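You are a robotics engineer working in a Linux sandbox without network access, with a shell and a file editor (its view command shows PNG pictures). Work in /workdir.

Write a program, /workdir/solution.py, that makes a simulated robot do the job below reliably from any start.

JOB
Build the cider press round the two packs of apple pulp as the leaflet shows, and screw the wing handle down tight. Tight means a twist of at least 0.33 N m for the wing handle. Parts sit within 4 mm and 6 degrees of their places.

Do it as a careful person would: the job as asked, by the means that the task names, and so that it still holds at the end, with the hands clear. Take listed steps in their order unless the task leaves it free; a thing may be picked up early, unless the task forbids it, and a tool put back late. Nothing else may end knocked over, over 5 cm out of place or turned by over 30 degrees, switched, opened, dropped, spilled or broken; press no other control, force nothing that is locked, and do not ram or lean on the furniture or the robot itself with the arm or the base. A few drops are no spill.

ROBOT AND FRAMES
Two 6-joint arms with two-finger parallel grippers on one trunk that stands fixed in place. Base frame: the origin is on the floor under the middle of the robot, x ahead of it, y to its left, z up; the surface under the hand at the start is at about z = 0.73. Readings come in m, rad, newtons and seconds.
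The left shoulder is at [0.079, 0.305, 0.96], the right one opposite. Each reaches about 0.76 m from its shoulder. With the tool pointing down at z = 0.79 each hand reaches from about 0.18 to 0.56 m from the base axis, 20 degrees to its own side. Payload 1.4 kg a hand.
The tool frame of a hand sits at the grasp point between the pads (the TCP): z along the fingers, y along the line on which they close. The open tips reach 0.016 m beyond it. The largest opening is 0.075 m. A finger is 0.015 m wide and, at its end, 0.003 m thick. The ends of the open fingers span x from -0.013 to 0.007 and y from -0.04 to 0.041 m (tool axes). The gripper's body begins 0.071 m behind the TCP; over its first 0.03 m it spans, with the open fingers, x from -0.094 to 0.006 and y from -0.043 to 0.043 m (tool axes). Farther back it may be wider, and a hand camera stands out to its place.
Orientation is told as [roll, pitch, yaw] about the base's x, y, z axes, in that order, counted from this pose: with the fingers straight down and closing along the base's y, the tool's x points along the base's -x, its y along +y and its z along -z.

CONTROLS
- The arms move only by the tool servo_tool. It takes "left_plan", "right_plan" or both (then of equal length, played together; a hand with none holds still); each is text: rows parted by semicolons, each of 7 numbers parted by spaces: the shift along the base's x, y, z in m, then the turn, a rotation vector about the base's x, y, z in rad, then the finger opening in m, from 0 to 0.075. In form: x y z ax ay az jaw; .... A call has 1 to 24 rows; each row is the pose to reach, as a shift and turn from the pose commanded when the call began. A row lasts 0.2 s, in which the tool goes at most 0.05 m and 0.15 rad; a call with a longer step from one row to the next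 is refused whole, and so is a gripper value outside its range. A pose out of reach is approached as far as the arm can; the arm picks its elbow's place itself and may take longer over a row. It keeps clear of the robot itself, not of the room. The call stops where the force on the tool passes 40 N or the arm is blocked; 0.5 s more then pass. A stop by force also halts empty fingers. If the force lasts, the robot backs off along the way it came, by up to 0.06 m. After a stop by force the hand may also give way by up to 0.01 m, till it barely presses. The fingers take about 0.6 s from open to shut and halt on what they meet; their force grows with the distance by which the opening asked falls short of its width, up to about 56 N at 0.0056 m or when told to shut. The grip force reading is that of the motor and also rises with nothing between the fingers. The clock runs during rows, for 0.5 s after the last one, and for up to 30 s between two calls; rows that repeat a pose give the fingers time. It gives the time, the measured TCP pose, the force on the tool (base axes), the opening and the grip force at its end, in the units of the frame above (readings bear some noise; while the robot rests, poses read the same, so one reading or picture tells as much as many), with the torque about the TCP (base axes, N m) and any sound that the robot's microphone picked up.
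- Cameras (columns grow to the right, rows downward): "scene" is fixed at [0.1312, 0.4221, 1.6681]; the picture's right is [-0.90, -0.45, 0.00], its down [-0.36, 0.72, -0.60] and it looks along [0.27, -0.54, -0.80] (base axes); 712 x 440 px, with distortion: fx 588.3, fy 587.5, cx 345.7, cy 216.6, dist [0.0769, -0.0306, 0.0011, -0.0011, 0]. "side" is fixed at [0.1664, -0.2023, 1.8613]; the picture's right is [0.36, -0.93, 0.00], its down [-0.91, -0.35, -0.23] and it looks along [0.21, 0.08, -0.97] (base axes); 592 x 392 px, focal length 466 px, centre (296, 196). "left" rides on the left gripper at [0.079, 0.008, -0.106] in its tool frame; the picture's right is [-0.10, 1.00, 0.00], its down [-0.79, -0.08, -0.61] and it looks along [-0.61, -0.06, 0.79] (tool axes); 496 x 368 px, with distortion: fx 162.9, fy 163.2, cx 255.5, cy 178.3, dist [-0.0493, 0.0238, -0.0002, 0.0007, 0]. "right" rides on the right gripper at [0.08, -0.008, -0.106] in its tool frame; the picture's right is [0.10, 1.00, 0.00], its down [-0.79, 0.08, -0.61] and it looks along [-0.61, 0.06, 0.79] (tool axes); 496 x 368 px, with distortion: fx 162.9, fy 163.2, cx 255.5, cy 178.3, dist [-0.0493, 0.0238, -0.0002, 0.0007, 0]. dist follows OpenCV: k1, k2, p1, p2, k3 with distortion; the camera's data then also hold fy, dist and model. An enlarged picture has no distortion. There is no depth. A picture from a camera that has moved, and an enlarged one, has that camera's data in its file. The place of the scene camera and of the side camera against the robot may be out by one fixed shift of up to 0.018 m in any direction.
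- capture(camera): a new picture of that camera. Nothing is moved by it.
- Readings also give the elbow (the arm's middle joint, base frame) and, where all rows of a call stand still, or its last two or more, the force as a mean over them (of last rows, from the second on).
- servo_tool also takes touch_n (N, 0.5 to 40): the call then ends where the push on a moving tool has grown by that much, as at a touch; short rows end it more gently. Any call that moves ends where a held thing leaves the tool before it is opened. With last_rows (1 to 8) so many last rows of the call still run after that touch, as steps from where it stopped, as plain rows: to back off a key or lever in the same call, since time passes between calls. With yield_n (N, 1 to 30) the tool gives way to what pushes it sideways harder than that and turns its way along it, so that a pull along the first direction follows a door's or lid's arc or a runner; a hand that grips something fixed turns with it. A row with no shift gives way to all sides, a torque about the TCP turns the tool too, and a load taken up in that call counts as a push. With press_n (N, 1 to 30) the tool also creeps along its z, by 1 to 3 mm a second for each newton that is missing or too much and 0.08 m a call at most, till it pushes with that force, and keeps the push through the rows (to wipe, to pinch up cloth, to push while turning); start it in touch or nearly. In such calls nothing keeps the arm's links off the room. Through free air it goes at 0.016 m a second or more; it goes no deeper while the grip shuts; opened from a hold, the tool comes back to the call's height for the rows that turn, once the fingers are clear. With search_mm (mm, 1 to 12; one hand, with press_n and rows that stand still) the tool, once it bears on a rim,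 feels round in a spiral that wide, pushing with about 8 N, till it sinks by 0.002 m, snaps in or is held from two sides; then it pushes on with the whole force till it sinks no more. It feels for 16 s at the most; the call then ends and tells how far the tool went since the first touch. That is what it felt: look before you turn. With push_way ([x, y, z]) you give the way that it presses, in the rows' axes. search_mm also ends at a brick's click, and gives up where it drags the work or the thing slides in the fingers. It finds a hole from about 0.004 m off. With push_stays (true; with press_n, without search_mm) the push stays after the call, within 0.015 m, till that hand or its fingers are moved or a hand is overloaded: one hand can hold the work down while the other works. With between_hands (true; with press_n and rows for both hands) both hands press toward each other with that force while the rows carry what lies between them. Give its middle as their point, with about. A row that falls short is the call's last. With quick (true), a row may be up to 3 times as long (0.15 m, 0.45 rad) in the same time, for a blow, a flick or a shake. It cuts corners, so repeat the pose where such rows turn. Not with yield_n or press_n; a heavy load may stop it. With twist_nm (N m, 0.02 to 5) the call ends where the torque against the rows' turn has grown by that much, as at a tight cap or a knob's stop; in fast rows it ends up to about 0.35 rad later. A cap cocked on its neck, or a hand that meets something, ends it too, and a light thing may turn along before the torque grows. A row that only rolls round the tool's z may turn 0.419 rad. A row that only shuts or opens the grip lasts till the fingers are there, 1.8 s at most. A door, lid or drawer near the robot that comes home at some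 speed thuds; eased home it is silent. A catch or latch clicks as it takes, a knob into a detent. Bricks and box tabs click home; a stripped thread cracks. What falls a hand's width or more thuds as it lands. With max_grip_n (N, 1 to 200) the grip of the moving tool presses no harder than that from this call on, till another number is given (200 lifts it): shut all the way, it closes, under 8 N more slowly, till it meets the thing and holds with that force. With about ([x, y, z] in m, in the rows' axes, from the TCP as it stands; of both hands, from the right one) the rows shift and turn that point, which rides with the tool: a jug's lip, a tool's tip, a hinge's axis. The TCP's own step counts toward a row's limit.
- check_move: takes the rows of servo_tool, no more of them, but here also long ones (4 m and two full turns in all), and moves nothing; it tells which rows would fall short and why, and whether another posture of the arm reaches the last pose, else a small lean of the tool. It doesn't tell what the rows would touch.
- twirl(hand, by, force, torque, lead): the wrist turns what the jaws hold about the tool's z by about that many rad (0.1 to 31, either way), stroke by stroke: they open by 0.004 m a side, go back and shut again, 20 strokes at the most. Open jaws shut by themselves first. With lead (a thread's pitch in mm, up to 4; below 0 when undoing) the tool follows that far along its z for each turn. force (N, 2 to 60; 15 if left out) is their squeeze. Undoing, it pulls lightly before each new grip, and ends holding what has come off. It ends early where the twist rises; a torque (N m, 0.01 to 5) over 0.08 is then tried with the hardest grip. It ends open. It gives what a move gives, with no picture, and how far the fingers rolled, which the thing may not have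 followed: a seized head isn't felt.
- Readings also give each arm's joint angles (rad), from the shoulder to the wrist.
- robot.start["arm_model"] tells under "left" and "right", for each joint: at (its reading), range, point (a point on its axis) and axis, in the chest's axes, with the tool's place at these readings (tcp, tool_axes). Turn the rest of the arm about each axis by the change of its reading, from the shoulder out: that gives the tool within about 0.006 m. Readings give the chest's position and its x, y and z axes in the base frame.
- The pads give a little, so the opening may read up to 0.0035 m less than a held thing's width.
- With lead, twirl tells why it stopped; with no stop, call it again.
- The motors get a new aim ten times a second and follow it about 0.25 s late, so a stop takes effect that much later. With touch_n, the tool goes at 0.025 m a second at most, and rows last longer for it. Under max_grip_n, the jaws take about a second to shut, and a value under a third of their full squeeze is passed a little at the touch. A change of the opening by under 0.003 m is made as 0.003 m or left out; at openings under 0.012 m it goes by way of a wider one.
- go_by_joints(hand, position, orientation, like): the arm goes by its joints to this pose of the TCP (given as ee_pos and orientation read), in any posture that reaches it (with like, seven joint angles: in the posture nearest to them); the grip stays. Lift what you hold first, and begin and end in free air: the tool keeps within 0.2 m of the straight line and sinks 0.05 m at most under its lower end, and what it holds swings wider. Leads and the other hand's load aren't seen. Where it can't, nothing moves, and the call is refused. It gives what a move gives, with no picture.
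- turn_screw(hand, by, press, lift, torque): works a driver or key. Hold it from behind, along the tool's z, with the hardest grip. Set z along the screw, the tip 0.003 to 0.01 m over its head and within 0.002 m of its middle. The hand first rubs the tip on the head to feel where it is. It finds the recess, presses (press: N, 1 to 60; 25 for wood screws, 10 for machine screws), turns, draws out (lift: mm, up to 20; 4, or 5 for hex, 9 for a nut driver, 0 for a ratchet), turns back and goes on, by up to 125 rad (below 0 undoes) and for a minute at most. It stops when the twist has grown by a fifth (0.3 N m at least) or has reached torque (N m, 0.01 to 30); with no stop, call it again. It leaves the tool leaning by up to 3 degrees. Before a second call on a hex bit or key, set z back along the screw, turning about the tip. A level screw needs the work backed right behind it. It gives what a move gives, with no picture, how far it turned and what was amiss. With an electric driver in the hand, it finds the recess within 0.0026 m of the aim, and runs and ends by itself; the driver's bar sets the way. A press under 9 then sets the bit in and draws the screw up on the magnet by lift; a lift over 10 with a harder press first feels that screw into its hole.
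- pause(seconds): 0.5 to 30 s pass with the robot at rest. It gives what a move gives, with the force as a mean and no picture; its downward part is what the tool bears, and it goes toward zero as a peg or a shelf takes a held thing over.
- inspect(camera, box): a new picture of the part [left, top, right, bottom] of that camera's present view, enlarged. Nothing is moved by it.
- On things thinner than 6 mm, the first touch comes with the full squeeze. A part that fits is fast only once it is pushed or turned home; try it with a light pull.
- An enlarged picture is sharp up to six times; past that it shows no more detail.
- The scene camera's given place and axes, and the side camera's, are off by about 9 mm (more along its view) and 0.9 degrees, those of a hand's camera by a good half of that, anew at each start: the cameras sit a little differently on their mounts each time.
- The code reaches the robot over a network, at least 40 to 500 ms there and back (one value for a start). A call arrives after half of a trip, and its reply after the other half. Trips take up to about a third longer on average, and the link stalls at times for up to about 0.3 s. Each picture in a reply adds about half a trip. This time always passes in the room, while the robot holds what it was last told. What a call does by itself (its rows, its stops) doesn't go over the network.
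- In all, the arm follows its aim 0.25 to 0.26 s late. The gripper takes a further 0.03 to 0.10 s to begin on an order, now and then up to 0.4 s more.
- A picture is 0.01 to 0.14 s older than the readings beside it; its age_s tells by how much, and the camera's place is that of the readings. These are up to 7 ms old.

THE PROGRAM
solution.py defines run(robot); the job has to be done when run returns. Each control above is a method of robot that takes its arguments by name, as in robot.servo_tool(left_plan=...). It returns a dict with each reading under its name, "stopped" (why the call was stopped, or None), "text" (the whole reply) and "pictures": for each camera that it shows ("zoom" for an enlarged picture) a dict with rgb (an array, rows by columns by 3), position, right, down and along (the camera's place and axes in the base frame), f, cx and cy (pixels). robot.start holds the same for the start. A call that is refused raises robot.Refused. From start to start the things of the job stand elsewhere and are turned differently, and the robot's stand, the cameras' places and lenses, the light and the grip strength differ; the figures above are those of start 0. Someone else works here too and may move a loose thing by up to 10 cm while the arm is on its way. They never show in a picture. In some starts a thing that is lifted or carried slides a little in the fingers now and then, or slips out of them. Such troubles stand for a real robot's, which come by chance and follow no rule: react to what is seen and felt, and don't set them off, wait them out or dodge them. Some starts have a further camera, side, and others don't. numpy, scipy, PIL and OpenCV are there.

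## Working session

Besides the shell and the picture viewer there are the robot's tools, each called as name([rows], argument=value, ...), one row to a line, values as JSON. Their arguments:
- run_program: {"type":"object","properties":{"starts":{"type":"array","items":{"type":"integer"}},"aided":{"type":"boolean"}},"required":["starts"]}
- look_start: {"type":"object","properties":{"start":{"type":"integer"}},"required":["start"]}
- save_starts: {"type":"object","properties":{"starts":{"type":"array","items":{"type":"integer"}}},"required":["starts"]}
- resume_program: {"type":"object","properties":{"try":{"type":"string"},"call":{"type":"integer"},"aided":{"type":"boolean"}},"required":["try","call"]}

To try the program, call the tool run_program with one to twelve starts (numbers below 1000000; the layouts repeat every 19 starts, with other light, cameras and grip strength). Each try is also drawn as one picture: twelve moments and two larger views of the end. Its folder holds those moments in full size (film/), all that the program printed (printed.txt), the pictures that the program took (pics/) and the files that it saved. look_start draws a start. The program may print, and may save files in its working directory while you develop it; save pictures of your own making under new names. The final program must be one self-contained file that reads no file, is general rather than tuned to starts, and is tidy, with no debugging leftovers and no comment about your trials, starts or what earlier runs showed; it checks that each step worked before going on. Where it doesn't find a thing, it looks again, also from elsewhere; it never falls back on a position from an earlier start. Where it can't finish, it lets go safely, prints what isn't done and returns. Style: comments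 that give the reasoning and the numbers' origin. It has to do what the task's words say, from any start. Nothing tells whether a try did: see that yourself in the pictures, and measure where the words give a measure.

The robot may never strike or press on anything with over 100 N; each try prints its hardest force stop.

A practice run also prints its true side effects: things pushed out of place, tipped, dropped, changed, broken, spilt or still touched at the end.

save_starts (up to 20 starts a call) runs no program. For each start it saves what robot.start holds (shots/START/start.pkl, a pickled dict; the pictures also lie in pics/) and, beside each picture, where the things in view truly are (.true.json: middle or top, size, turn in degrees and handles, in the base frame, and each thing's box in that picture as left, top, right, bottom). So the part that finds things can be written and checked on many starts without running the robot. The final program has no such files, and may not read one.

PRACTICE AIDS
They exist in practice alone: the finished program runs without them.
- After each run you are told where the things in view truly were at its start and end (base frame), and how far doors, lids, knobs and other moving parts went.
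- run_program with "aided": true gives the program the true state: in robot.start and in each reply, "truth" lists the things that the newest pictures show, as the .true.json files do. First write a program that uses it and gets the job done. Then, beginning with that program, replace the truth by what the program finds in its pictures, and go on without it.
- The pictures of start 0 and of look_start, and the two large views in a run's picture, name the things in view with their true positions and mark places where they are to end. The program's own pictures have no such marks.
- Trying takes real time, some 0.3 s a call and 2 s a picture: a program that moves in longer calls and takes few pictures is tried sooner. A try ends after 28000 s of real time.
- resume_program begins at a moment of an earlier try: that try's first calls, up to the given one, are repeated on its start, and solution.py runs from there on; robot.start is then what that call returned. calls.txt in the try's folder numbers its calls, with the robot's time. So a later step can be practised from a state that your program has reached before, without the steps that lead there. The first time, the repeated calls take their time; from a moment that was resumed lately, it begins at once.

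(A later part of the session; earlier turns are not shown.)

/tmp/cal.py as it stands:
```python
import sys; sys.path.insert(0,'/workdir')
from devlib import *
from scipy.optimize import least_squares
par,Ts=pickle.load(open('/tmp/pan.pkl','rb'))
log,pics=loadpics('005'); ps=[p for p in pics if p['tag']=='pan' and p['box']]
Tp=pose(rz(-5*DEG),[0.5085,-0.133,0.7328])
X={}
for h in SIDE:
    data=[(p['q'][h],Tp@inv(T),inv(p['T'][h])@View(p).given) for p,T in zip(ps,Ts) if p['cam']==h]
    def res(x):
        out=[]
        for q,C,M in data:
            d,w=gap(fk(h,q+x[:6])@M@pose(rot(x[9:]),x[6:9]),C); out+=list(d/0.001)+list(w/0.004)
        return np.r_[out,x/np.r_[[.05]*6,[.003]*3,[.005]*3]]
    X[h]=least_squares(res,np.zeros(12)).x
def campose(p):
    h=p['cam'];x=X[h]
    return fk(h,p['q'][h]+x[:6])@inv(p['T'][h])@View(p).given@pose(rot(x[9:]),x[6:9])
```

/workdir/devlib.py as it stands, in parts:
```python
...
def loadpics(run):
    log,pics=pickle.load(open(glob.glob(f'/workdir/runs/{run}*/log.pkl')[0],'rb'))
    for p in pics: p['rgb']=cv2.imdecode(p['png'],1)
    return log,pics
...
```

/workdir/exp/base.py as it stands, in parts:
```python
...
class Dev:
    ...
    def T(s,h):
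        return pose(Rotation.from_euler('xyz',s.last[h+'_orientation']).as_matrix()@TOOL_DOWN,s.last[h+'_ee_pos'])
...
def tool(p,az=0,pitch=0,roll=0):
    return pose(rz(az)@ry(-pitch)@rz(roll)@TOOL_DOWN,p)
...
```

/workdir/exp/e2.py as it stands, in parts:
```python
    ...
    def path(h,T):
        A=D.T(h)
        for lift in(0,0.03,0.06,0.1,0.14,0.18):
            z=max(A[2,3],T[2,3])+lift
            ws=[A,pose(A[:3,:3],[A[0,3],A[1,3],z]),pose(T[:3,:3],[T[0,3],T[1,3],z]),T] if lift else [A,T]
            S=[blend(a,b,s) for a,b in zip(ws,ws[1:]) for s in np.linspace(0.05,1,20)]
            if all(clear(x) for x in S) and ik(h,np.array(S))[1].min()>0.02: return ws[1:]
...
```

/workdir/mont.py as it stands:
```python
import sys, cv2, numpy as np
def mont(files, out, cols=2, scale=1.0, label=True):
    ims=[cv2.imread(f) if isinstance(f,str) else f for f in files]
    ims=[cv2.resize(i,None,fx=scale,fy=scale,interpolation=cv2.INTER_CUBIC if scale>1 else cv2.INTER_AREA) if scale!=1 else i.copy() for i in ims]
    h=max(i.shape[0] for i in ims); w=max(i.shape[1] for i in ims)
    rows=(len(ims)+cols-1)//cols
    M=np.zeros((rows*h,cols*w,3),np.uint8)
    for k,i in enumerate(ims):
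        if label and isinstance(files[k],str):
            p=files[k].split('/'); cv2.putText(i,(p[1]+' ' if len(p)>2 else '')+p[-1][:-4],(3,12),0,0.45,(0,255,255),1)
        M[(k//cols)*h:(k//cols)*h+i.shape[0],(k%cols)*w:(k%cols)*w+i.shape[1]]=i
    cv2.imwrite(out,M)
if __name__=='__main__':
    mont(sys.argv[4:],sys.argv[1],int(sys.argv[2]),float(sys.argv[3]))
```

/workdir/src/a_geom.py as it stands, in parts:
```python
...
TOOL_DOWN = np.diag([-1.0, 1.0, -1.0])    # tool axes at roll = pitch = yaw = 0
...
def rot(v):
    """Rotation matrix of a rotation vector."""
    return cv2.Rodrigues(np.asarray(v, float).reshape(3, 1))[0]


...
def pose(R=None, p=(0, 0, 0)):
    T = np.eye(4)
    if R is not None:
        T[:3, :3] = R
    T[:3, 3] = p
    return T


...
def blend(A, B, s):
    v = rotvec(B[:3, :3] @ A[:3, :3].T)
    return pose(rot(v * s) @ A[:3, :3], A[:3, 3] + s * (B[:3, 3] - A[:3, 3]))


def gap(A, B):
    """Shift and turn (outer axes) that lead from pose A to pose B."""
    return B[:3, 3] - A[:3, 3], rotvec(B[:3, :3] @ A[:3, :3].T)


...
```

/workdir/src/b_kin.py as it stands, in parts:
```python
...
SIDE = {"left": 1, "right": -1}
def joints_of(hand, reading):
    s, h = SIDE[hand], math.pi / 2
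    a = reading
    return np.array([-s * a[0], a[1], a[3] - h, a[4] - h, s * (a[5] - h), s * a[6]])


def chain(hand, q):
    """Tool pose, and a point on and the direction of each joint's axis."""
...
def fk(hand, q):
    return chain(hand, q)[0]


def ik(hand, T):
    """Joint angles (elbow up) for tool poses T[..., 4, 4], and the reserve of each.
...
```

```bash
cd /workdir; cat devlib.py exp/base.py; cat /tmp/p1.py /tmp/p4.py
```

```text
import pickle,glob,json,sys,os
for _f in ('a_geom','b_kin','c_shape','d_view'): exec(compile(open(f'/workdir/src/{_f}.py').read(),_f,'exec'))
from mont import mont
np.set_printoptions(precision=4,suppress=True,linewidth=170)
def loadpics(run):
    log,pics=pickle.load(open(glob.glob(f'/workdir/runs/{run}*/log.pkl')[0],'rb'))
    for p in pics: p['rgb']=cv2.imdecode(p['png'],1)
    return log,pics
def samples(v,shape,T,occ=(),idx=None):
    """T: part in camera frame"""
    eye=inv(T)[:3,3]; P,Dn,ids,cont=shape.outline(eye)
    Pc=apply(T,P); px=v.project(Pc); t=v.project(Pc+1e-4*Dn@T[:3,:3].T)-px; L=np.linalg.norm(t,axis=1)
    n=(t/(L[:,None]+1e-12))[:,::-1]*[-1,1]
    if idx is None:
        dist=np.linalg.norm(Pc,axis=1)
        ok=v.inside(px)&(Pc[:,2]>0.02)&(L>0.25e-4*v.focal[0]/Pc[:,2])
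        for sh,To in [(shape,T)]+list(occ):
            Ti=inv(To); ok&=sh.depth(Ti[:3,3],(Pc/dist[:,None])@Ti[:3,:3].T,0.0006)>dist-0.0012
        idx=np.nonzero(ok)[0]
    return Pc[idx],px[idx],n[idx],idx
def jac(v,Pc,c):
    px=v.project(Pc); J=[]
    for k in range(6):
        e=np.eye(3)[k%3]*1e-6
        J.append((v.project(Pc+(e if k<3 else np.cross(e,Pc-c)))-px)/1e-6)
    return np.stack(J,-1)
def bump(T,d,c): return shifted(turned(T,d[3:],c),d[:3])
def match(v,px,n,sig):
    off,s=v.edges_near(px,n,int(2.5*sig+2)); w=s*np.exp(-0.5*(off/sig)**2); k=w.argmax(1); r=np.arange(len(px))
    return off[r,k],w[r,k]
def refine(v,shape,T,sigs=(6,4,3,2,1.5,1.2,1.2),occ=(),prior=(0.02,0.2)):
    for sig in sigs:
        Pc,px,n,_=samples(v,shape,T,occ)
        if len(px)<10: return T,0
        c=Pc.mean(0); J=np.einsum('nij,ni->nj',jac(v,Pc,c),n); r,w=match(v,px,n,sig)
        T=bump(T,np.linalg.solve(J.T@(J*w[:,None])/sig**2+np.diag(np.repeat(prior,3)**-2.),J.T@(w*r)/sig**2),c)
    return T,w.mean()
def search(v,shape,T,sp=0.006,sr=0.05,occ=(),seed=0,N=4000):
    rng=np.random.default_rng(seed)
    Pc,px,n,_=samples(v,shape,T,occ)
    if len(px)<20: return T,0
    k=rng.permutation(len(px))[:250]; Pc,px,n=Pc[k],px[k],n[k]
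    c=np.array([0,0,0.1]); J=jac(v,Pc,c); S=np.repeat([sp,sr],3); H=rng.normal(size=(N,6))*S
    for blur,keep,shr in((8,60,0.3),(5,40,0.15),(3,20,0.08),(2,4,0)):
        sc=v.edge_score(px+np.einsum('nij,hj->hni',J,H),n,blur).mean(1); H=H[np.argsort(-sc)[:keep]]
        if shr: H=np.vstack([H,np.repeat(H,40,0)+rng.normal(size=(keep*40,6))*S*shr])
    return max((refine(v,shape,bump(T,h,c),(4,3,2,1.5,1.2,1.2),occ) for h in H),key=lambda a:a[1])
def draw(v,items,scale=1.0,label='',occ=()):
    im=cv2.resize(v.rgb[:,:,::-1],None,fx=scale,fy=scale,interpolation=cv2.INTER_CUBIC)
    for k,(sh,T) in enumerate(items):
        Pc,px,n,_=samples(v,sh,T,[x for j,x in enumerate(items) if j!=k]+list(occ))
        for p in (px+.5)*scale-.5: cv2.circle(im,(int(round(p[0]*16)),int(round(p[1]*16))),8,(0,255,0),-1,cv2.LINE_AA,4)
    cv2.putText(im,label,(3,15),0,0.6,(0,255,255),2); return im
def fitparams(build,par,free,obs,sigs,verbose=True,occ=None):
    """obs: list of [view,T]; joint fit of params and poses"""
    for sig in sigs:
        sh=build(par); shd=[build({**par,k:par[k]+1e-7}) for k in free]
        A=np.eye(len(free))/0.01**2; b=np.zeros(len(free)); keep=[]; ws=[]
        for i,(v,T) in enumerate(obs):
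            Pc,px,n,idx=samples(v,sh,T,occ[i] if occ else ()); c=Pc.mean(0); J=np.einsum('nij,ni->nj',jac(v,Pc,c),n); r,w=match(v,px,n,sig); ws.append(w.mean())
            K=np.stack([((samples(v,s2,T,idx=idx)[1]-px)*n).sum(1)/1e-7 for s2 in shd],1); K[np.abs(K)>2e4]=0
            Hi=np.linalg.inv(J.T@(J*w[:,None])+np.diag(np.repeat([0.02,0.2],3)**-2.)); JK=J.T@(K*w[:,None]); Jr=J.T@(w*r)
            A+=K.T@(K*w[:,None])-JK.T@Hi@JK; b+=K.T@(w*r)-JK.T@Hi@Jr; keep.append((Hi,JK,Jr,c))
        d=np.linalg.solve(A,b)
        for k,x in zip(free,d): par[k]+=x
        for o,(Hi,JK,Jr,c) in zip(obs,keep): o[1]=bump(o[1],Hi@(Jr-JK@d),c)
    if verbose: print('w',np.round(ws,2)); print({k:round(float(par[k])*1000,2) for k in free})
def rectify(v,T,o,a,b,ext,res=0.0002,grid=0.01):
    """T part in camera; plane o+s*a+t*b; ext=(s0,s1,t0,t1); t upward in picture"""
    s=np.arange(ext[0],ext[1],res); t=np.arange(ext[3],ext[2],-res); S,Tt=np.meshgrid(s,t)
    P=np.array(o)+S[...,None]*np.array(a)+Tt[...,None]*np.array(b)
    im=cv2.remap(v.rgb[:,:,::-1].copy(),v.project(apply(T,P)).astype(np.float32),None,cv2.INTER_CUBIC)
    im=(255*(im/255.)**0.7).astype(np.uint8); ov=im.copy()
    for g in np.arange(np.ceil(ext[0]/grid),ext[1]/grid):
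        x=int(round((g*grid-ext[0])/res)); cv2.line(ov,(x,0),(x,9999),(255,255,0),1); cv2.putText(im,'%d'%round(g*grid*1000),(x+1,10),0,0.35,(255,255,255))
    for g in np.arange(np.ceil(ext[2]/grid),ext[3]/grid):
        y=int(round((ext[3]-g*grid)/res)); cv2.line(ov,(0,y),(9999,y),(255,255,0),1); cv2.putText(im,'%d'%round(g*grid*1000),(1,y-1),0,0.35,(255,255,255))
    return cv2.addWeighted(im,0.7,ov,0.3,0)
def truth(s):
    d={}
    for f in glob.glob(f'/workdir/shots/{s}/pics/*.true.json'):
        for t in json.load(open(f))['things']: d[(t['name'],tuple(t['centre']))]=t
    return list(d.values())
def true_pan(s):
    t=[t for t in truth(s) if 'pan' in t['name']][0]; a=(t['yaw']+90)*DEG
    return pose(rz(a),[*t['centre'][:2],0.73])@pose(None,[0.0125,0,0])


import pickle, os
np.set_printoptions(precision=4,suppress=True,linewidth=170)
class Dev:
    def __init__(s, robot):
        s.r=robot; s.log=[]; s.last=dict(robot.start); s.jaw={'left':0.075,'right':0.075}
        s.off={'left':np.zeros(3),'right':np.zeros(3)}
        s.pics=[]
    def call(s,name,**k):
        t=time.time()
        r=getattr(s.r,name)(**k)
        if 'time_s' in r: s.last.update(r)
        s.log.append((name,k,{a:b for a,b in r.items() if a!='pictures'},list(r.get('pictures',{})),time.time()-t))
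        return r
    def T(s,h):
        return pose(Rotation.from_euler('xyz',s.last[h+'_orientation']).as_matrix()@TOOL_DOWN,s.last[h+'_ee_pos'])
    def q(s,h): return joints_of(h,s.last[h+'_joint angles'])
    def rows(s,h,rows,**k):
        plan='; '.join(' '.join('%.5f'%v for v in r) for r in rows)
        return s.call('servo_tool',**{h+'_plan':plan},**k)
    def step(s,h,d,w=(0,0,0),jaw=None,v=0.03,hold=0,**k):
        if jaw is not None: s.jaw[h]=jaw
        d=np.array(d,float);w=np.array(w,float)
        n=max(1,int(np.ceil(max(norm(d)/v,norm(w)/0.12))))
        if n+hold>24:
            s.step(h,d/2,w/2,v=v,**k); return s.step(h,d/2,w/2,v=v,hold=hold,**k)
        return s.rows(h,[list(d*min(1,(i+1)/n))+list(w*min(1,(i+1)/n))+[s.jaw[h]] for i in range(n+hold)],**k)
    def go(s,h,T,it=1,**k):
        for i in range(it):
            d,w=gap(s.T(h),T); r=s.step(h,d,w,**k)
            if r['stopped']: print('STOP',r['stopped']); break
        return r
    def shot(s,cam,box=None,tag=''):
        r=s.call('capture',camera=cam) if box is None else s.call('inspect',camera=cam,box=[int(round(b)) for b in box])
        p=dict(list(r['pictures'].values())[0]); p.update(cam=cam,box=box,tag=tag,T={h:s.T(h) for h in SIDE},q={h:s.q(h) for h in SIDE},gap={h:s.last[h+'_finger_gap'] for h in SIDE},truth=r.get('truth'))
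        p['png']=cv2.imencode('.png',p['rgb'])[1]
        s.pics.append({k:v for k,v in p.items() if k!='rgb'})
        return p
    def save(s):
        pickle.dump((s.log,s.pics),open('log.pkl','wb'))
def tool(p,az=0,pitch=0,roll=0):
    return pose(rz(az)@ry(-pitch)@rz(roll)@TOOL_DOWN,p)
def things(st,name): return [t for t in st['truth'] if name in t['name']]
def proj(c,P):
    d=np.asarray(P,float)-c['position']; x,y,z=d@c['right'],d@c['down'],d@c['along']; x,y=x/z,y/z
    k=c.get('dist',[0]*5); r2=x*x+y*y; g=1+k[0]*r2+k[1]*r2*r2
    return np.stack([c['cx']+c['f']*x*g,c['cy']+c['f']*y*g],-1)
def boxat(c,P,rad):
    u=proj(c,P); h,w=c['rgb'].shape[:2]; r=rad*c['f']/((np.asarray(P)-c['position'])@c['along'])
    return [max(0,u[0]-r*w/h),max(0,u[1]-r),min(w,u[0]+r*w/h),min(h,u[1]+r)]
import sys; sys.path.insert(0,'/workdir')
from devlib import *
def pan(p):
    s=Shape(0.003)
    s.arc(p['ri'],p['zr'],1,-1,0.001)
    s.cylinder(p['ro'],p['zb'],p['zr'],0.001,hollow=slab(p['zf'],1,p['ri']))
    s.cylinder(p['rs'],p['zf'],p['zt'],0.003,edges='tv')
    for k in range(8):
        a=(k+.5)*np.pi/4
        h=s.walls(oblong(p['i0'],p['i1'],-p['iw'],p['iw'],a),p['zf'],p['zs']+1e-5,0.0006,-1,'t')
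        s.prism(oblong(p['o0'],p['o1'],-p['ow'],p['ow'],a),p['zf'],p['zs'],0.0006,'t',h)
    for sg in(-1,1):
        s.prism(oblong(-p['bw'],p['bw'],p['b0'],p['b1'],(sg+1)*np.pi/2),p['zf'],p['bz'],0.0008,'t')
    h=s.walls(oblong(-p['sx']-1e-5,-0.1,-p['si'],p['si']),p['sf'],p['sz']+1e-5,0.0008,-1,'')
    s.prism(oblong(-p['sx'],-0.1,-p['sw'],p['sw']),p['sb'],p['sz'],0.0008,'tbv',h)
    for k in range(4):
        a=(k+.5)*np.pi/2
        s.cylinder(p['fr'],p['f0'],p['f1'],0,'b',centre=(p['fR']*np.cos(a),p['fR']*np.sin(a)))
    return s
par=dict(ri=.101,ro=.107,zr=.043,zb=.0265,zf=.028,rs=.0058,zt=.215,i0=.0555,i1=.0675,iw=.0222,o0=.053,o1=.0705,ow=.0245,zs=.0453,bw=.0035,b0=.007,b1=.052,bz=.037,
 sx=.132,sw=.015,si=.012,sb=.018,sf=.021,sz=.033,fr=.012,f0=0.0,f1=.026,fR=.098)
if __name__=='__main__':
    log,pics=loadpics('005')
    Tp=pose(rz(-5*DEG),[0.5085,-0.133,0.73]); ims=[]; obs=[]
    for i,p in enumerate(pics):
        if p['tag']=='pan' and p['box']:
            v=View(p); T,w=search(v,pan(par),inv(v.given)@Tp); obs.append([v,T]); print(i,round(w,2),end='; ')
    log,pics=loadpics('004')
    for i,p in enumerate(pics):
        if 'pan' in p['tag']:
            v=View(p); T,w=search(v,pan(par),inv(v.given)@Tp,0.01,0.015); obs.append([v,T]); print(i,round(w,2),end='; ')
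    fitparams(pan,par,['ri','zr','zb','rs','zs','bz','sw','sb','sz','fr','f0','fR'],obs,[6,6,5,4,4,3,3,3,2,2])
    for o in obs: o[1]=max(refine(o[0],pan(par),o[1],(3,2,1.5,1.2,1.2)),search(o[0],pan(par),o[1],0.004,0.03),key=lambda a:a[1])[0]
    fitparams(pan,par,[k for k in par if k not in('ro','zt','zf','si','sf','f1')],obs,[2,2,2,1.5,1.5,1.2,1.2,1.2])
    mont([draw(v,[(pan(par),T)],1.25 if v.width<500 else 620/v.width) for v,T in obs[:16:4]+obs[-2:]],'/tmp/a.png',3)
    pickle.dump((par,[o[1] for o in obs]),open('/tmp/pan.pkl','wb'))
exec(open('/tmp/cal.py').read())
print(X)
def plate(p):
    s=Shape(); s.loft([bow(p['R'],p['f'],z,12) for z in(0,p['t'])],0.0003)
    s.prism(oblong(p['x0'],p['x1'],-p['w'],p['w']),p['t'],p['h'],0.001); return s
def hoop(p):
    s=Shape(0.003); s.cylinder(p['R'],0,p['t'],0.001,hollow=s.bore(p['r'],p['u'],p['t'],0.0003))
    for a in(0,np.pi): s.prism(oblong(-p['w'],p['w'],p['y0'],p['y1'],a),p['t'],p['h'],0.0012)
    return s
def block(p):
    s=Shape(); s.prism(oblong(-p['l'],p['l'],-p['w'],p['w']),0,p['h'],0.0003,hollow=s.bore(p['r'],0,p['h'])); return s
def collar(p):
    s=Shape(); s.cylinder(p['R'],0,p['h'],0.0007,hollow=s.bore(p['r'],0,p['h'],0.0007)); return s
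def wing(p):
    s=Shape(); s.cylinder(p['R'],0,p['h'],0.0007,hollow=s.bore(p['r'],0,p['h'],0.0005))
    for a in(0,np.pi): s.prism(oblong(-p['w'],p['w'],0.012,p['l'],a),p['z0'],p['z1'],0.0025)
    return s
def pack(p):
    s=Shape(0.003); s.loft([bow(p['R0'],p['f0'],0,10),bow(p['R1'],p['f1'],p['z1'],10),bow(p['R2'],p['f2'],p['z2'],10),bow(p['R3'],p['f3'],p['h'],10)]); return s
def at(c,yaw,off=0,z=0.739): return pose(rz(yaw*DEG),[c[0],c[1],z])@pose(None,[off,0,0])
jobs={'plate':(plate,dict(R=.0515,f=.0075,t=.013,x0=.018,x1=.036,w=.03,h=.037),['f','t','x0','x1','w'],[(i,at([.456,-.339] if i<35 else [.45,-.451],-3,-.0295)) for i in range(29,40,2)]),
'hoop':(hoop,dict(R=.0765,t=.019,r=.055,u=.016,w=.015,y0=.063,y1=.069,h=.041),['t','r','u','w','y0','y1'],[(i,at([.568,-.372],-3)) for i in (29,41,43,45,47,51)]),
'block':(block,dict(l=.046,w=.018,h=.024,r=.007),['w','h','r'],[(i,at([.579,-.486],-3)) for i in (47,49,51,37,41)]),
'collar':(collar,dict(R=.019,h=.014,r=.0072),['h','r'],[(i,at([.377,-.466],0)) for i in (53,55,57,37,39)]),
}
ims=[]
for name,(b,par,free,lst) in jobs.items():
    obs=[]
    for i,T in lst:
        v=View(pics[i]); obs.append([v,refine(v,b(par),inv(campose(pics[i]))@T,(8,6,4),prior=(0.002,0.01))[0]])
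    print(name); fitparams(b,par,free,obs,[6,5,4,4,3,3,2,2,1.5,1.5,1.2])
    ims+=[draw(v,[(b(par),T)]) for v,T in obs[:4]]
mont(ims,'/tmp/a.png',4,0.9)
```

View /workdir/start0/pics/000_scene.png

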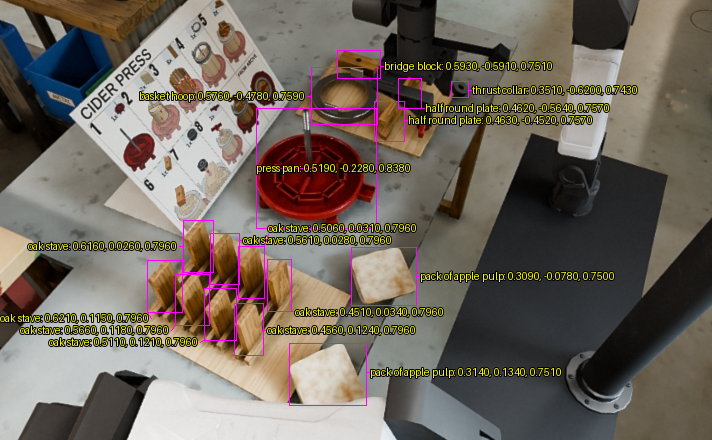

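```bash
cd /workdir; cat tr.py; python3 - <<'E'
import json,glob
for f in sorted(glob.glob('shots/2/pics/*.true.json'))[:1]:
    print(open(f).read()[:3500])
E
python3 - <<'E'
import sys; sys.path.insert(0,'/workdir')
from devlib import *
ims=[cv2.imread(glob.glob(f'/workdir/shots/{s}/pics/*side.png')[0]) for s in range(19)]
mont(ims[:9],'/tmp/a.png',3,1.0); mont(ims[9:],'/tmp/b.png',3,0.9)
E
cat /tmp/cal.py; ls /tmp/*.py
```

```text
import json,glob,sys,pickle
for s in range(19):
    d={}
    for f in glob.glob(f'shots/{s}/pics/*.true.json'):
        j=json.load(open(f))
        if s==0 and 'scene' in f: print(str(j)[:600])
        items=j if isinstance(j,list) else j.get('things',j)
        for t in items:
            d[(t['name'],tuple(t['centre']))]=t
    st=pickle.load(open(f'shots/{s}/start.pkl','rb'))
    print('==',s,list(st['pictures']),st['left_ee_pos'],st['right_ee_pos'],st['chest position'])
    ns=0
    for k,t in sorted(d.items()):
        if 'stave' in k[0]:
            ns+=1
            if ns not in(1,8) and t['tilt']==0: continue
        print('  ',t['name'][:10],t['centre'],t['yaw'],t['tilt'],t['foot_top_z'], t['size'] if s<2 else '',end=';')
    print(ns)
{"time_s": 0.0, "things": [{"name": "press pan", "centre": [0.496, -0.132, 0.838], "size": [0.214, 0.239, 0.216], "yaw": -95.0, "tilt": 0, "foot_top_z": [0.73, 0.945], "box": [-47, 170, 123, 292]}, {"name": "oak stave", "centre": [0.617, 0.254, 0.796], "size": [0.042, 0.011, 0.115], "yaw": -86.0, "tilt": 0, "foot_top_z": [0.739, 0.854], "box": [210, 226, 220, 257]}, {"name": "oak stave", "centre": [0.624, 0.164, 0.796], "size": [0.042, 0.011, 0.115], "yaw": -86.0, "tilt": 0, "foot_top_z": [0.739, 0.854]}, {"name": "oak stave", "centre": [0.562, 0.25, 0.796], "size": [0.042, 0.011, 0.115], "yaw": -86.0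, "tilt": 0, "foot_top_z": [0.739, 0.854]}, {"name": "oak stave", "centre": [0.569, 0.16, 0.796], "size": [0.042, 0.011, 0.115], "yaw": -86.0, "tilt": 0, "foot_top_z": [0.739, 0.854]}, {"name": "oak stave", "centre": [0.507, 0.245, 0.796], "size": [0.042, 0.011, 0.115], "yaw": -86.0, "tilt": 0, "foot_top_z": [0.739, 0.854]}, {"name": "oak stave", "centre": [0.514, 0.156, 0.796], "size": [0.042, 0.011, 0.115], "yaw": -86.0, "tilt": 0, "foot_top_z": [0.739, 0.854]}, {"name": "oak stave", "centre": [0.453, 0.241, 0.796], "size": [0.042, 0.011, 0.115], "yaw": -86.0, "tilt": 0, "foot_top_z": [0.739, 0.854]}, {"name": "oak stave", "centre": [0.459, 0.152, 0.796], "size": [0.042, 0.011, 0.115], "yaw": -86.0, "tilt": 0, "foot_top_z": [0.739, 0.854], "box": [128, 188, 170, 221]}, {"name": "pack of apple pulp", "centre": [0.403, 0.276, 0.786], "size": [0.095, 0.04, 0.094], "yaw": 105.0, "tilt": 0, "foot_top_z": [0.739, 0.833], "box": [173, 158, 220, 191]}, {"name": "half round plate", "centre": [0.456, -0.339, 0.757], "size": [0.102, 0.044, 0.037], "yaw": -93.0, "tilt": 0, "foot_top_z": [0.739, 0.776], "box": [-53, 191, 11, 210]}, {"name": "pack of apple pulp", "centre": [0.406, 0.107, 0.786], "size": [0.095, 0.04, 0.094], "yaw": -60.0, "tilt": 0, "foot_top_z": [0.739, 0.833], "box": [93, 157, 146, 203]}, {"name": "half round plate", "centre": [0.45, -0.451, 0.757], "size": [0.102, 0.044, 0.037], "yaw": -93.0, "tilt": 0, "foot_top_z": [0.739, 0.776], "box": [-71, 192, -39, 210]}, {"name": "basket hoop", "centre": [0.568, -0.372, 0.759], "size": [0.153, 0.153, 0.041], "yaw": -93.0, "tilt": 0, "foot_top_z": [0.739, 0.78], "box": [-31, 205, 57, 244]}, {"name": "bridge block", "centre": [0.579, -0.486, 0.751], "size": [0.036, 0.092, 0.024], "yaw": -93.0, "tilt": 0, "foot_top_z": [0.739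, 0.763], "box": [-58, 218, 11, 247]}, {"name": "thrust collar", "centre": [0.377, -0.466, 0.746], "size": [0.038, 0.038, 0.014], "yaw": -93.0, "tilt": 0, "foot_top_z": [0.739, 0.753]}]}
import sys; sys.path.insert(0,'/workdir')
from devlib import *
from scipy.optimize import least_squares
par,Ts=pickle.load(open('/tmp/pan.pkl','rb'))
log,pics=loadpics('005'); ps=[p for p in pics if p['tag']=='pan' and p['box']]
Tp=pose(rz(-5*DEG),[0.5085,-0.133,0.7328])
X={}
for h in SIDE:
    data=[(p['q'][h],Tp@inv(T),inv(p['T'][h])@View(p).given) for p,T in zip(ps,Ts) if p['cam']==h]
    def res(x):
        out=[]
        for q,C,M in data:
            d,w=gap(fk(h,q+x[:6])@M@pose(rot(x[9:]),x[6:9]),C); out+=list(d/0.001)+list(w/0.004)
        return np.r_[out,x/np.r_[[.05]*6,[.003]*3,[.005]*3]]
    X[h]=least_squares(res,np.zeros(12)).x
def campose(p):
    h=p['cam'];x=X[h]
    return fk(h,p['q'][h]+x[:6])@inv(p['T'][h])@View(p).given@pose(rot(x[9:]),x[6:9])
/tmp/cal.py
/tmp/g1.py
/tmp/k.py
/tmp/m.py
/tmp/p1.py
/tmp/p2.py
/tmp/p3.py
/tmp/p4.py
/tmp/p5.py
/tmp/p6.py
/tmp/r1.py
```

View /tmp/a.png

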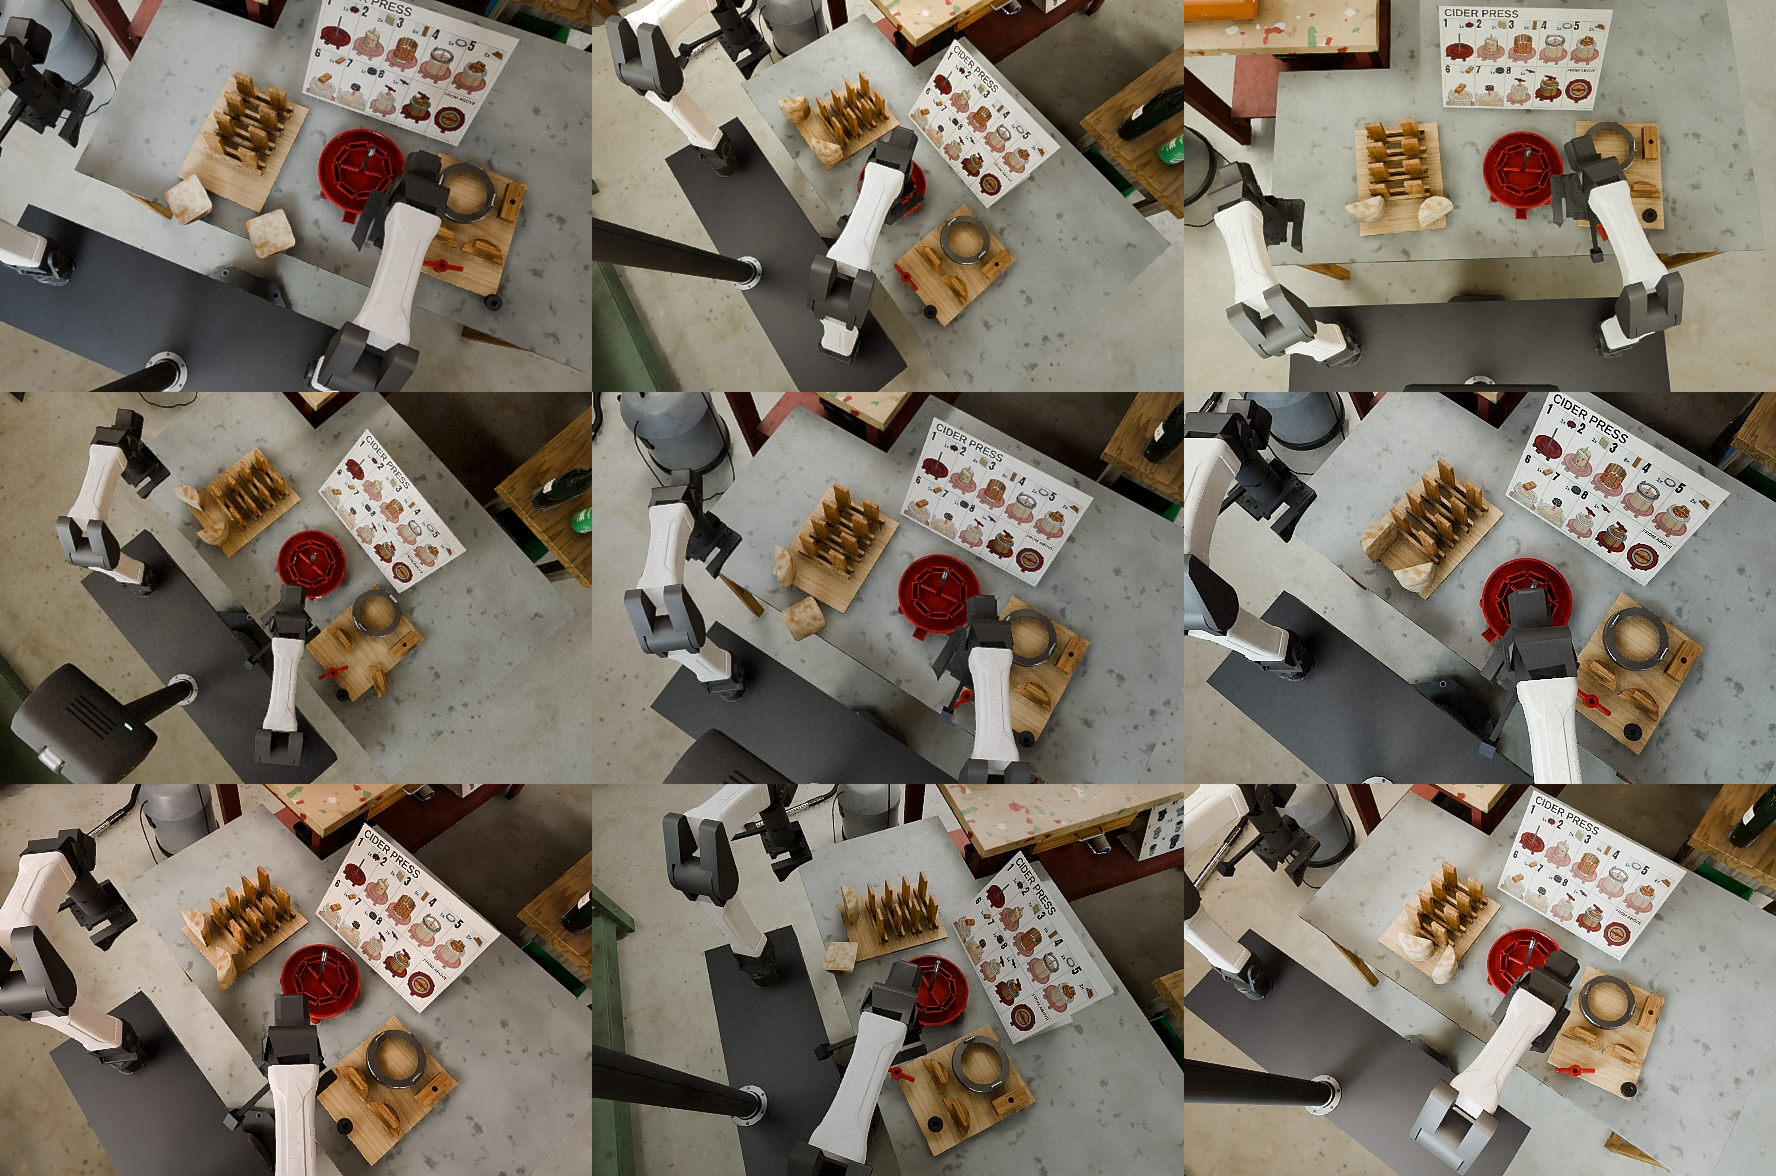

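View /tmp/b.png

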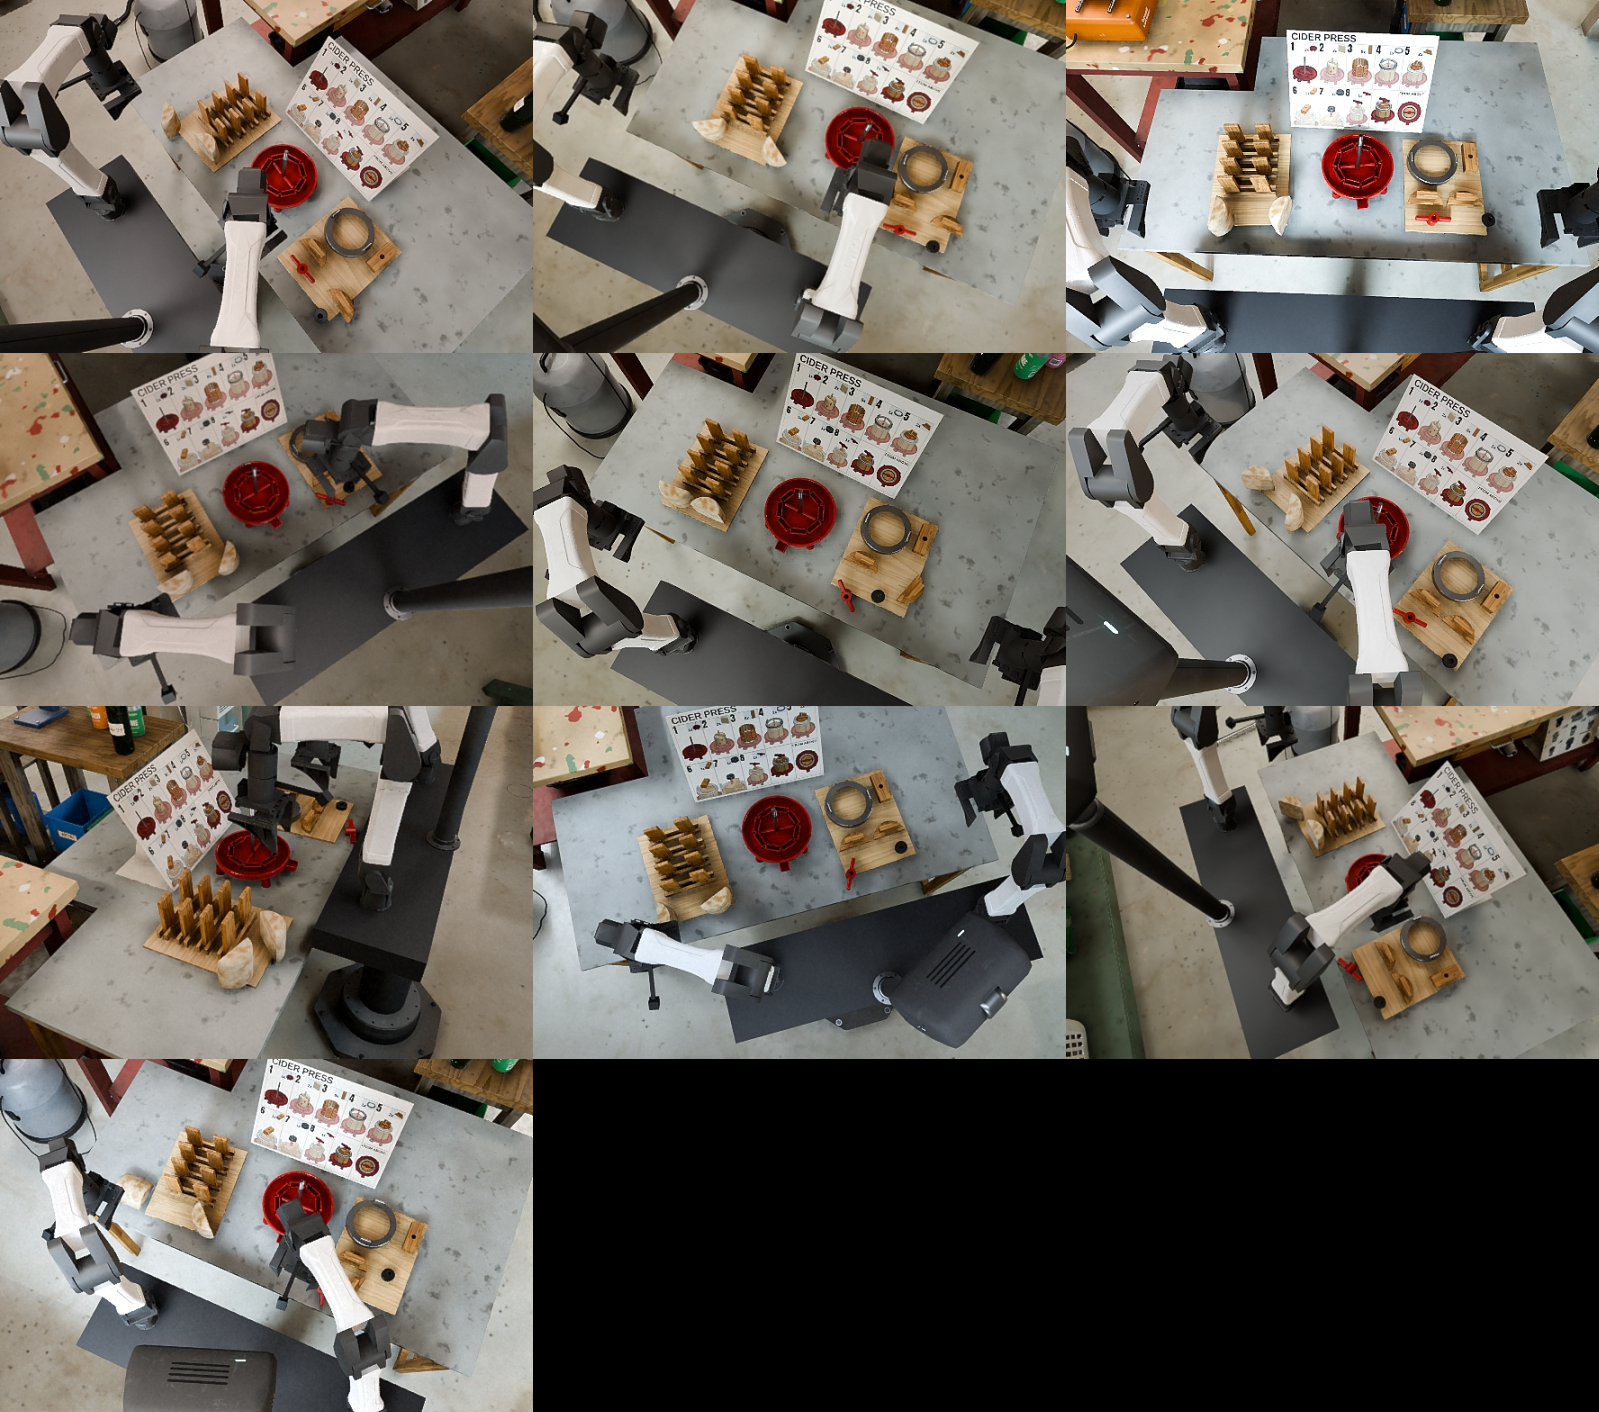

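```bash
cd /workdir; python3 - <<'E'
import sys; sys.path.insert(0,'/workdir')
from devlib import *
log,pics=loadpics('005')
n=0
for name,k,r,p,dt in log:
    if name=='servo_tool':
        n+=1
        if n==3: print(r['text']); print(r.keys())
st=pickle.load(open('shots/2/start.pkl','rb'))
print(st.keys())
def RT(r,h): return pose(Rotation.from_euler('xyz',r[h+'_orientation']).as_matrix()@TOOL_DOWN,r[h+'_ee_pos'])
aim={h:RT(st,h) for h in SIDE}; prev={h:joints_of(h,st[h+'_joint angles']) for h in SIDE}
n=0
for name,k,r,p,dt in log:
    if name!='servo_tool': continue
    for h in SIDE:
        if h+'_plan' in k:
            row=np.array(k[h+'_plan'].split(';')[-1].split(),float)
            aim[h]=pose(rot(row[3:6])@aim[h][:3,:3],aim[h][:3,3]+row[:3])
            q=joints_of(h,r[h+'_joint angles']); qa=ik(h,aim[h])[0]; T,P,A=chain(h,q)
            tau=(np.cross(A,T[:3,3]-P)@np.array(r[h+'_wrist_force'])+A@np.array(r[h+'_wrist_torque']))
            n+=1
            if n<26: print(h[0],np.round((qa-q)*1000).astype(int),np.round(tau,2),np.round((q-prev[h])*1000).astype(int),r['stopped'])
            prev[h]=q
E
```

```text
time_s: 5.4
left_ee_pos: [0.3003, 0.4284, 1.0002]
left_orientation: [-0.003, -0.433, 0.4]
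left_wrist_force: [1.1, 0.7, -0.2]
left_wrist_torque: [-0.01, 0.01, -0.05]
left_finger_gap: 0.0749
left_grasp_force: 0.1
left_joint angles: [-0.504, -0.227, 0.0, 1.962, 0.977, 1.524, -0.096]
left_elbow: [0.0248, 0.281, 1.217]
right_ee_pos: [0.4496, -0.2253, 0.898]
right_orientation: [0.078, -0.74, 0.953]
right_wrist_force: [-1.7, 1.5, 0.5]
right_wrist_torque: [-0.09, 0.06, -0.08]
right_finger_gap: 0.0749
right_grasp_force: 0.0
right_joint angles: [0.007, 0.272, 0.0, 1.932, 0.517, 0.937, -0.838]
right_elbow: [0.1508, -0.2991, 1.214]
right joints allow a turn about the tool's z of: [2.967, -1.222]
chest position: [-0.0001, -0.0001, 0.9599]
chest axes: [[1.0, 0.0, 0.0], [0.0, 1.0, 0.0], [0.0, 0.0, 1.0]]
dict_keys(['stopped', 'text', 'time_s', 'left_ee_pos', 'left_orientation', 'left_wrist_force', 'left_wrist_torque', 'left_finger_gap', 'left_grasp_force', 'left_joint angles', 'left_elbow', 'right_ee_pos', 'right_orientation', 'right_wrist_force', 'right_wrist_torque', 'right_finger_gap', 'right_grasp_force', 'right_joint angles', 'right_elbow', "right joints allow a turn about the tool's z of", 'chest position', 'chest axes', 'truth'])
dict_keys(['stopped', 'text', 'time_s', 'left_ee_pos', 'left_orientation', 'left_wrist_force', 'left_wrist_torque', 'left_finger_gap', 'left_grasp_force', 'left_joint angles', 'left_elbow', 'right_ee_pos', 'right_orientation', 'right_wrist_force', 'right_wrist_torque', 'right_finger_gap', 'right_grasp_force', 'right_joint angles', 'right_elbow', 'chest position', 'chest axes', 'pictures', 'arm_model'])
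r [-2 -4  4 -3 -4  1] [ 0.09 -0.54 -1.27 -0.64  0.07 -0.09] [ -19 -373  269 -319  -87   41] None
l [ 5  0  1 -4  1 -2] [ 0.07 -0.35 -1.25 -0.75  0.02 -0.06] [  54 -320  196 -304  -59  354] None
r [-4  5 -6  5  5  7] [ 0.63 -0.02  0.45  0.4   0.2  -0.16] [-201  488  -19 -464  716 1026] None
r [ 0  5  0 -4 -1 -2] [-0.03  0.11  0.59  0.35  0.02  0.04] [ 518 -160  312 -445 -829 -639] None
r [-2  3 -2  0  4  2] [ 0.69  0.62  1.79  1.07  0.27 -0.24] [-385  -58  -82  347  626 1281] None
r [ 0  3 -1  4 -1 -4] [-1.01  0.2   1.3   0.82 -0.36  0.21] [  539   248   -96  -176 -1118 -2621] None
r [-1 -4  1 -2  0 -1] [ 0.07  0.65  0.66  0.21  0.04 -0.06] [-351 -262  151   -9  834 1750] None
r [-6  4 -2 -1  5  3] [-0.12 -0.53 -0.33  0.01 -0.08  0.13] [ 204  189 -173   12 -391 -592] None
r [-6 -7 -5  4  3  3] [-0.49  1.28  2.15  1.14 -0.1   0.03] [   0  -89 -290  389    2    0] None
r [-3  0  2 -2  6 -3] [-0.08  0.08 -0.16 -0.1  -0.12 -0.02] [-663  209 -169  184  967 -516] None
r [-1  2  4 -1  7 -2] [ 0.55 -0.58  0.16  0.35  0.4  -0.12] [  -2  141  270 -407    6    2] None
r [ -1   1 -18  12   3   0] [ 0.11  0.83  0.69  0.08 -0.27  0.12] [   0 -132 -209  351    4   -2] None
r [ -3  -9  12 -10   1   4] [ 0.21 -0.34 -1.22 -0.75  0.11 -0.05] [ 404 -393  380 -430 -552  527] None
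r [-1  4  4 -5 -3  5] [ 0.19 -0.37 -0.45 -0.16  0.11 -0.09] [   1  178  330 -525   -5   -2] None
r [ 0 -4 -1 -3 -3  1] [-0.09  0.34  1.02  0.57 -0.01  0.02] [  -1 -202 -317  529    0    4] None
r [ 2  3  5 -5 -3  1] [-1.19  1.27  2.73  1.75  0.02 -0.08] [ 493  502 -711  712 -783  -20] None
r [-3  6 -5  0  1  4] [ 0.03 -0.52 -0.4  -0.02 -0.09  0.07] [   6   68  318 -374   -2  -12] None
r [ -1   9 -10   2  -3   1] [ 0.32  0.19 -0.66 -0.67  0.08  0.01] [  22  110 -203  208  -56 -258] None
r [ 2 -9 -4  7 -3 -1] [-0.78  0.79  1.59  1.02 -0.02  0.06] [  -3  -14 -139  161    0    2] None
r [ 0  4 -1 -4  3 -4] [ 0.14 -0.35 -0.82 -0.37  0.11 -0.12] [-861 -494  731 -576 1199 -452] None
r [ -1   8   5 -14   6  -3] [ 0.55 -0.49  0.06  0.28  0.35 -0.13] [  -3   62   73 -129    7    7] None
r [-2  9 -6 -1  2  4] [-0.29 -0.21 -1.1  -0.68 -0.19 -0.06] [ 159   97 -145   33 -117  570] None
r [ 2 -1 -5  4  2 -2] [ 0.56  1.17  1.63  0.7   0.05 -0.03] [  -4  -42 -101  146    0    6] None
r [-3  6 -6  1  2  3] [-0.84  1.29  2.61  1.59 -0.01  0.13] [ 648  166 -282  306 -998 -306] None
r [-4  4 -1 -2  3  0] [ 0.76 -1.02 -1.07 -0.34  0.06 -0.04] [  -4   32   85 -114    0    4] None
```

```bash
cd /workdir; cat > exp/e4.py <<'E'
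def run(robot):
    d=Dev(robot); h='right'; rng=np.random.default_rng(0)
    aim=[d.T(h)]
    out=[]
    def send(Ts,tag):
        rows=[list(np.concatenate(gap(aim[0],T)))+[0.075] for T in Ts]
        r=d.rows(h,rows); aim[0]=Ts[-1]
        out.append((tag,aim[0],d.T(h),d.q(h),np.r_[r[h+'_wrist_force'],r[h+'_wrist_torque']]))
    for G in (tool([0.47,-0.13,0.99],0.4,0.55,0.3),tool([0.36,-0.2,0.90],0.3,0.2,-0.8)):
        A=aim[0]; send([blend(A,G,(i+1)/14) for i in range(14)],'go')
        for i in range(3): send([G],'rest')
        q=ik(h,G)[0]
        for s in [1]*8+[-1]*14+[1]*6:
            q=q+s*0.002; send([fk(h,q)],'stair')
        for mode in ('plain','dither'):
            for k in range(6):
                W=pose(rot(rng.normal(size=3)*0.01)@G[:3,:3],G[:3,3]+rng.normal(size=3)*0.003)
                qw=ik(h,W)[0]
                if mode=='plain':
                    for i in range(5):
                        e=qw-ik(h,d.T(h))[0]; send([fk(h,ik(h,aim[0])[0]+e)],('plain',W))
                else:
                    send([fk(h,qw+a) for a in (0.008,-0.006,0.004,-0.003,0.002,-0.001,0)],('dither',W))
    pickle.dump(out,open('out.pkl','wb'))
E
cat src/a_geom.py src/b_kin.py exp/base.py exp/e4.py > solution.py
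```

```text
(no output)
```

run_program(starts=[2])

```text
start 2: the program ran to its end; ended at 130 s after 136 calls; force stops 0; side effects: none; picture: runs/007_start2/film.png
truly, at the start (base frame, m): press pan middle [0.496, -0.132, 0.838], turned -95.0 degrees; oak stave middle [0.617, 0.254, 0.796], turned -86.0 degrees; oak stave middle [0.624, 0.164, 0.796], turned -86.0 degrees; oak stave middle [0.562, 0.25, 0.796], turned -86.0 degrees; oak stave middle [0.569, 0.16, 0.796], turned -86.0 degrees; oak stave middle [0.507, 0.245, 0.796], turned -86.0 degrees; oak stave middle [0.514, 0.156, 0.796], turned -86.0 degrees; oak stave middle [0.453, 0.241, 0.796], turned -86.0 degrees; oak stave middle [0.459, 0.152, 0.796], turned -86.0 degrees; pack of apple pulp middle [0.403, 0.276, 0.786], turned 105.0 degrees; half round plate middle [0.456, -0.339, 0.757], turned -93.0 degrees; pack of apple pulp middle [0.406, 0.107, 0.786], turned -60.0 degrees; half round plate middle [0.45, -0.451, 0.757], turned -93.0 degrees; basket hoop middle [0.568, -0.372, 0.759], turned -93.0 degrees; bridge block middle [0.579, -0.486, 0.751], turned -93.0 degrees; thrust collar middle [0.377, -0.466, 0.746], turned -93.0 degrees
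truly, at the end (base frame, m): press pan middle [0.496, -0.132, 0.838], turned -95.0 degrees; oak stave middle [0.617, 0.254, 0.796], turned -86.0 degrees; oak stave middle [0.624, 0.164, 0.796], turned -86.0 degrees; oak stave middle [0.562, 0.25, 0.796], turned -86.0 degrees; oak stave middle [0.569, 0.16, 0.796], turned -86.0 degrees; oak stave middle [0.507, 0.245, 0.796], turned -86.0 degrees; oak stave middle [0.514, 0.156, 0.796], turned -86.0 degrees; oak stave middle [0.453, 0.241, 0.796], turned -86.0 degrees; oak stave middle [0.459, 0.152, 0.796], turned -86.0 degrees; pack of apple pulp middle [0.403, 0.276, 0.786], turned 105.0 degrees; half round plate middle [0.456, -0.339, 0.757], turned -93.0 degrees; pack of apple pulp middle [0.406, 0.107, 0.786], turned -60.0 degrees; half round plate middle [0.45, -0.451, 0.757], turned -93.0 degrees; basket hoop middle [0.568, -0.372, 0.759], turned -93.0 degrees; bridge block middle [0.579, -0.486, 0.751], turned -93.0 degrees; thrust collar middle [0.377, -0.466, 0.746], turned -93.0 degrees
```

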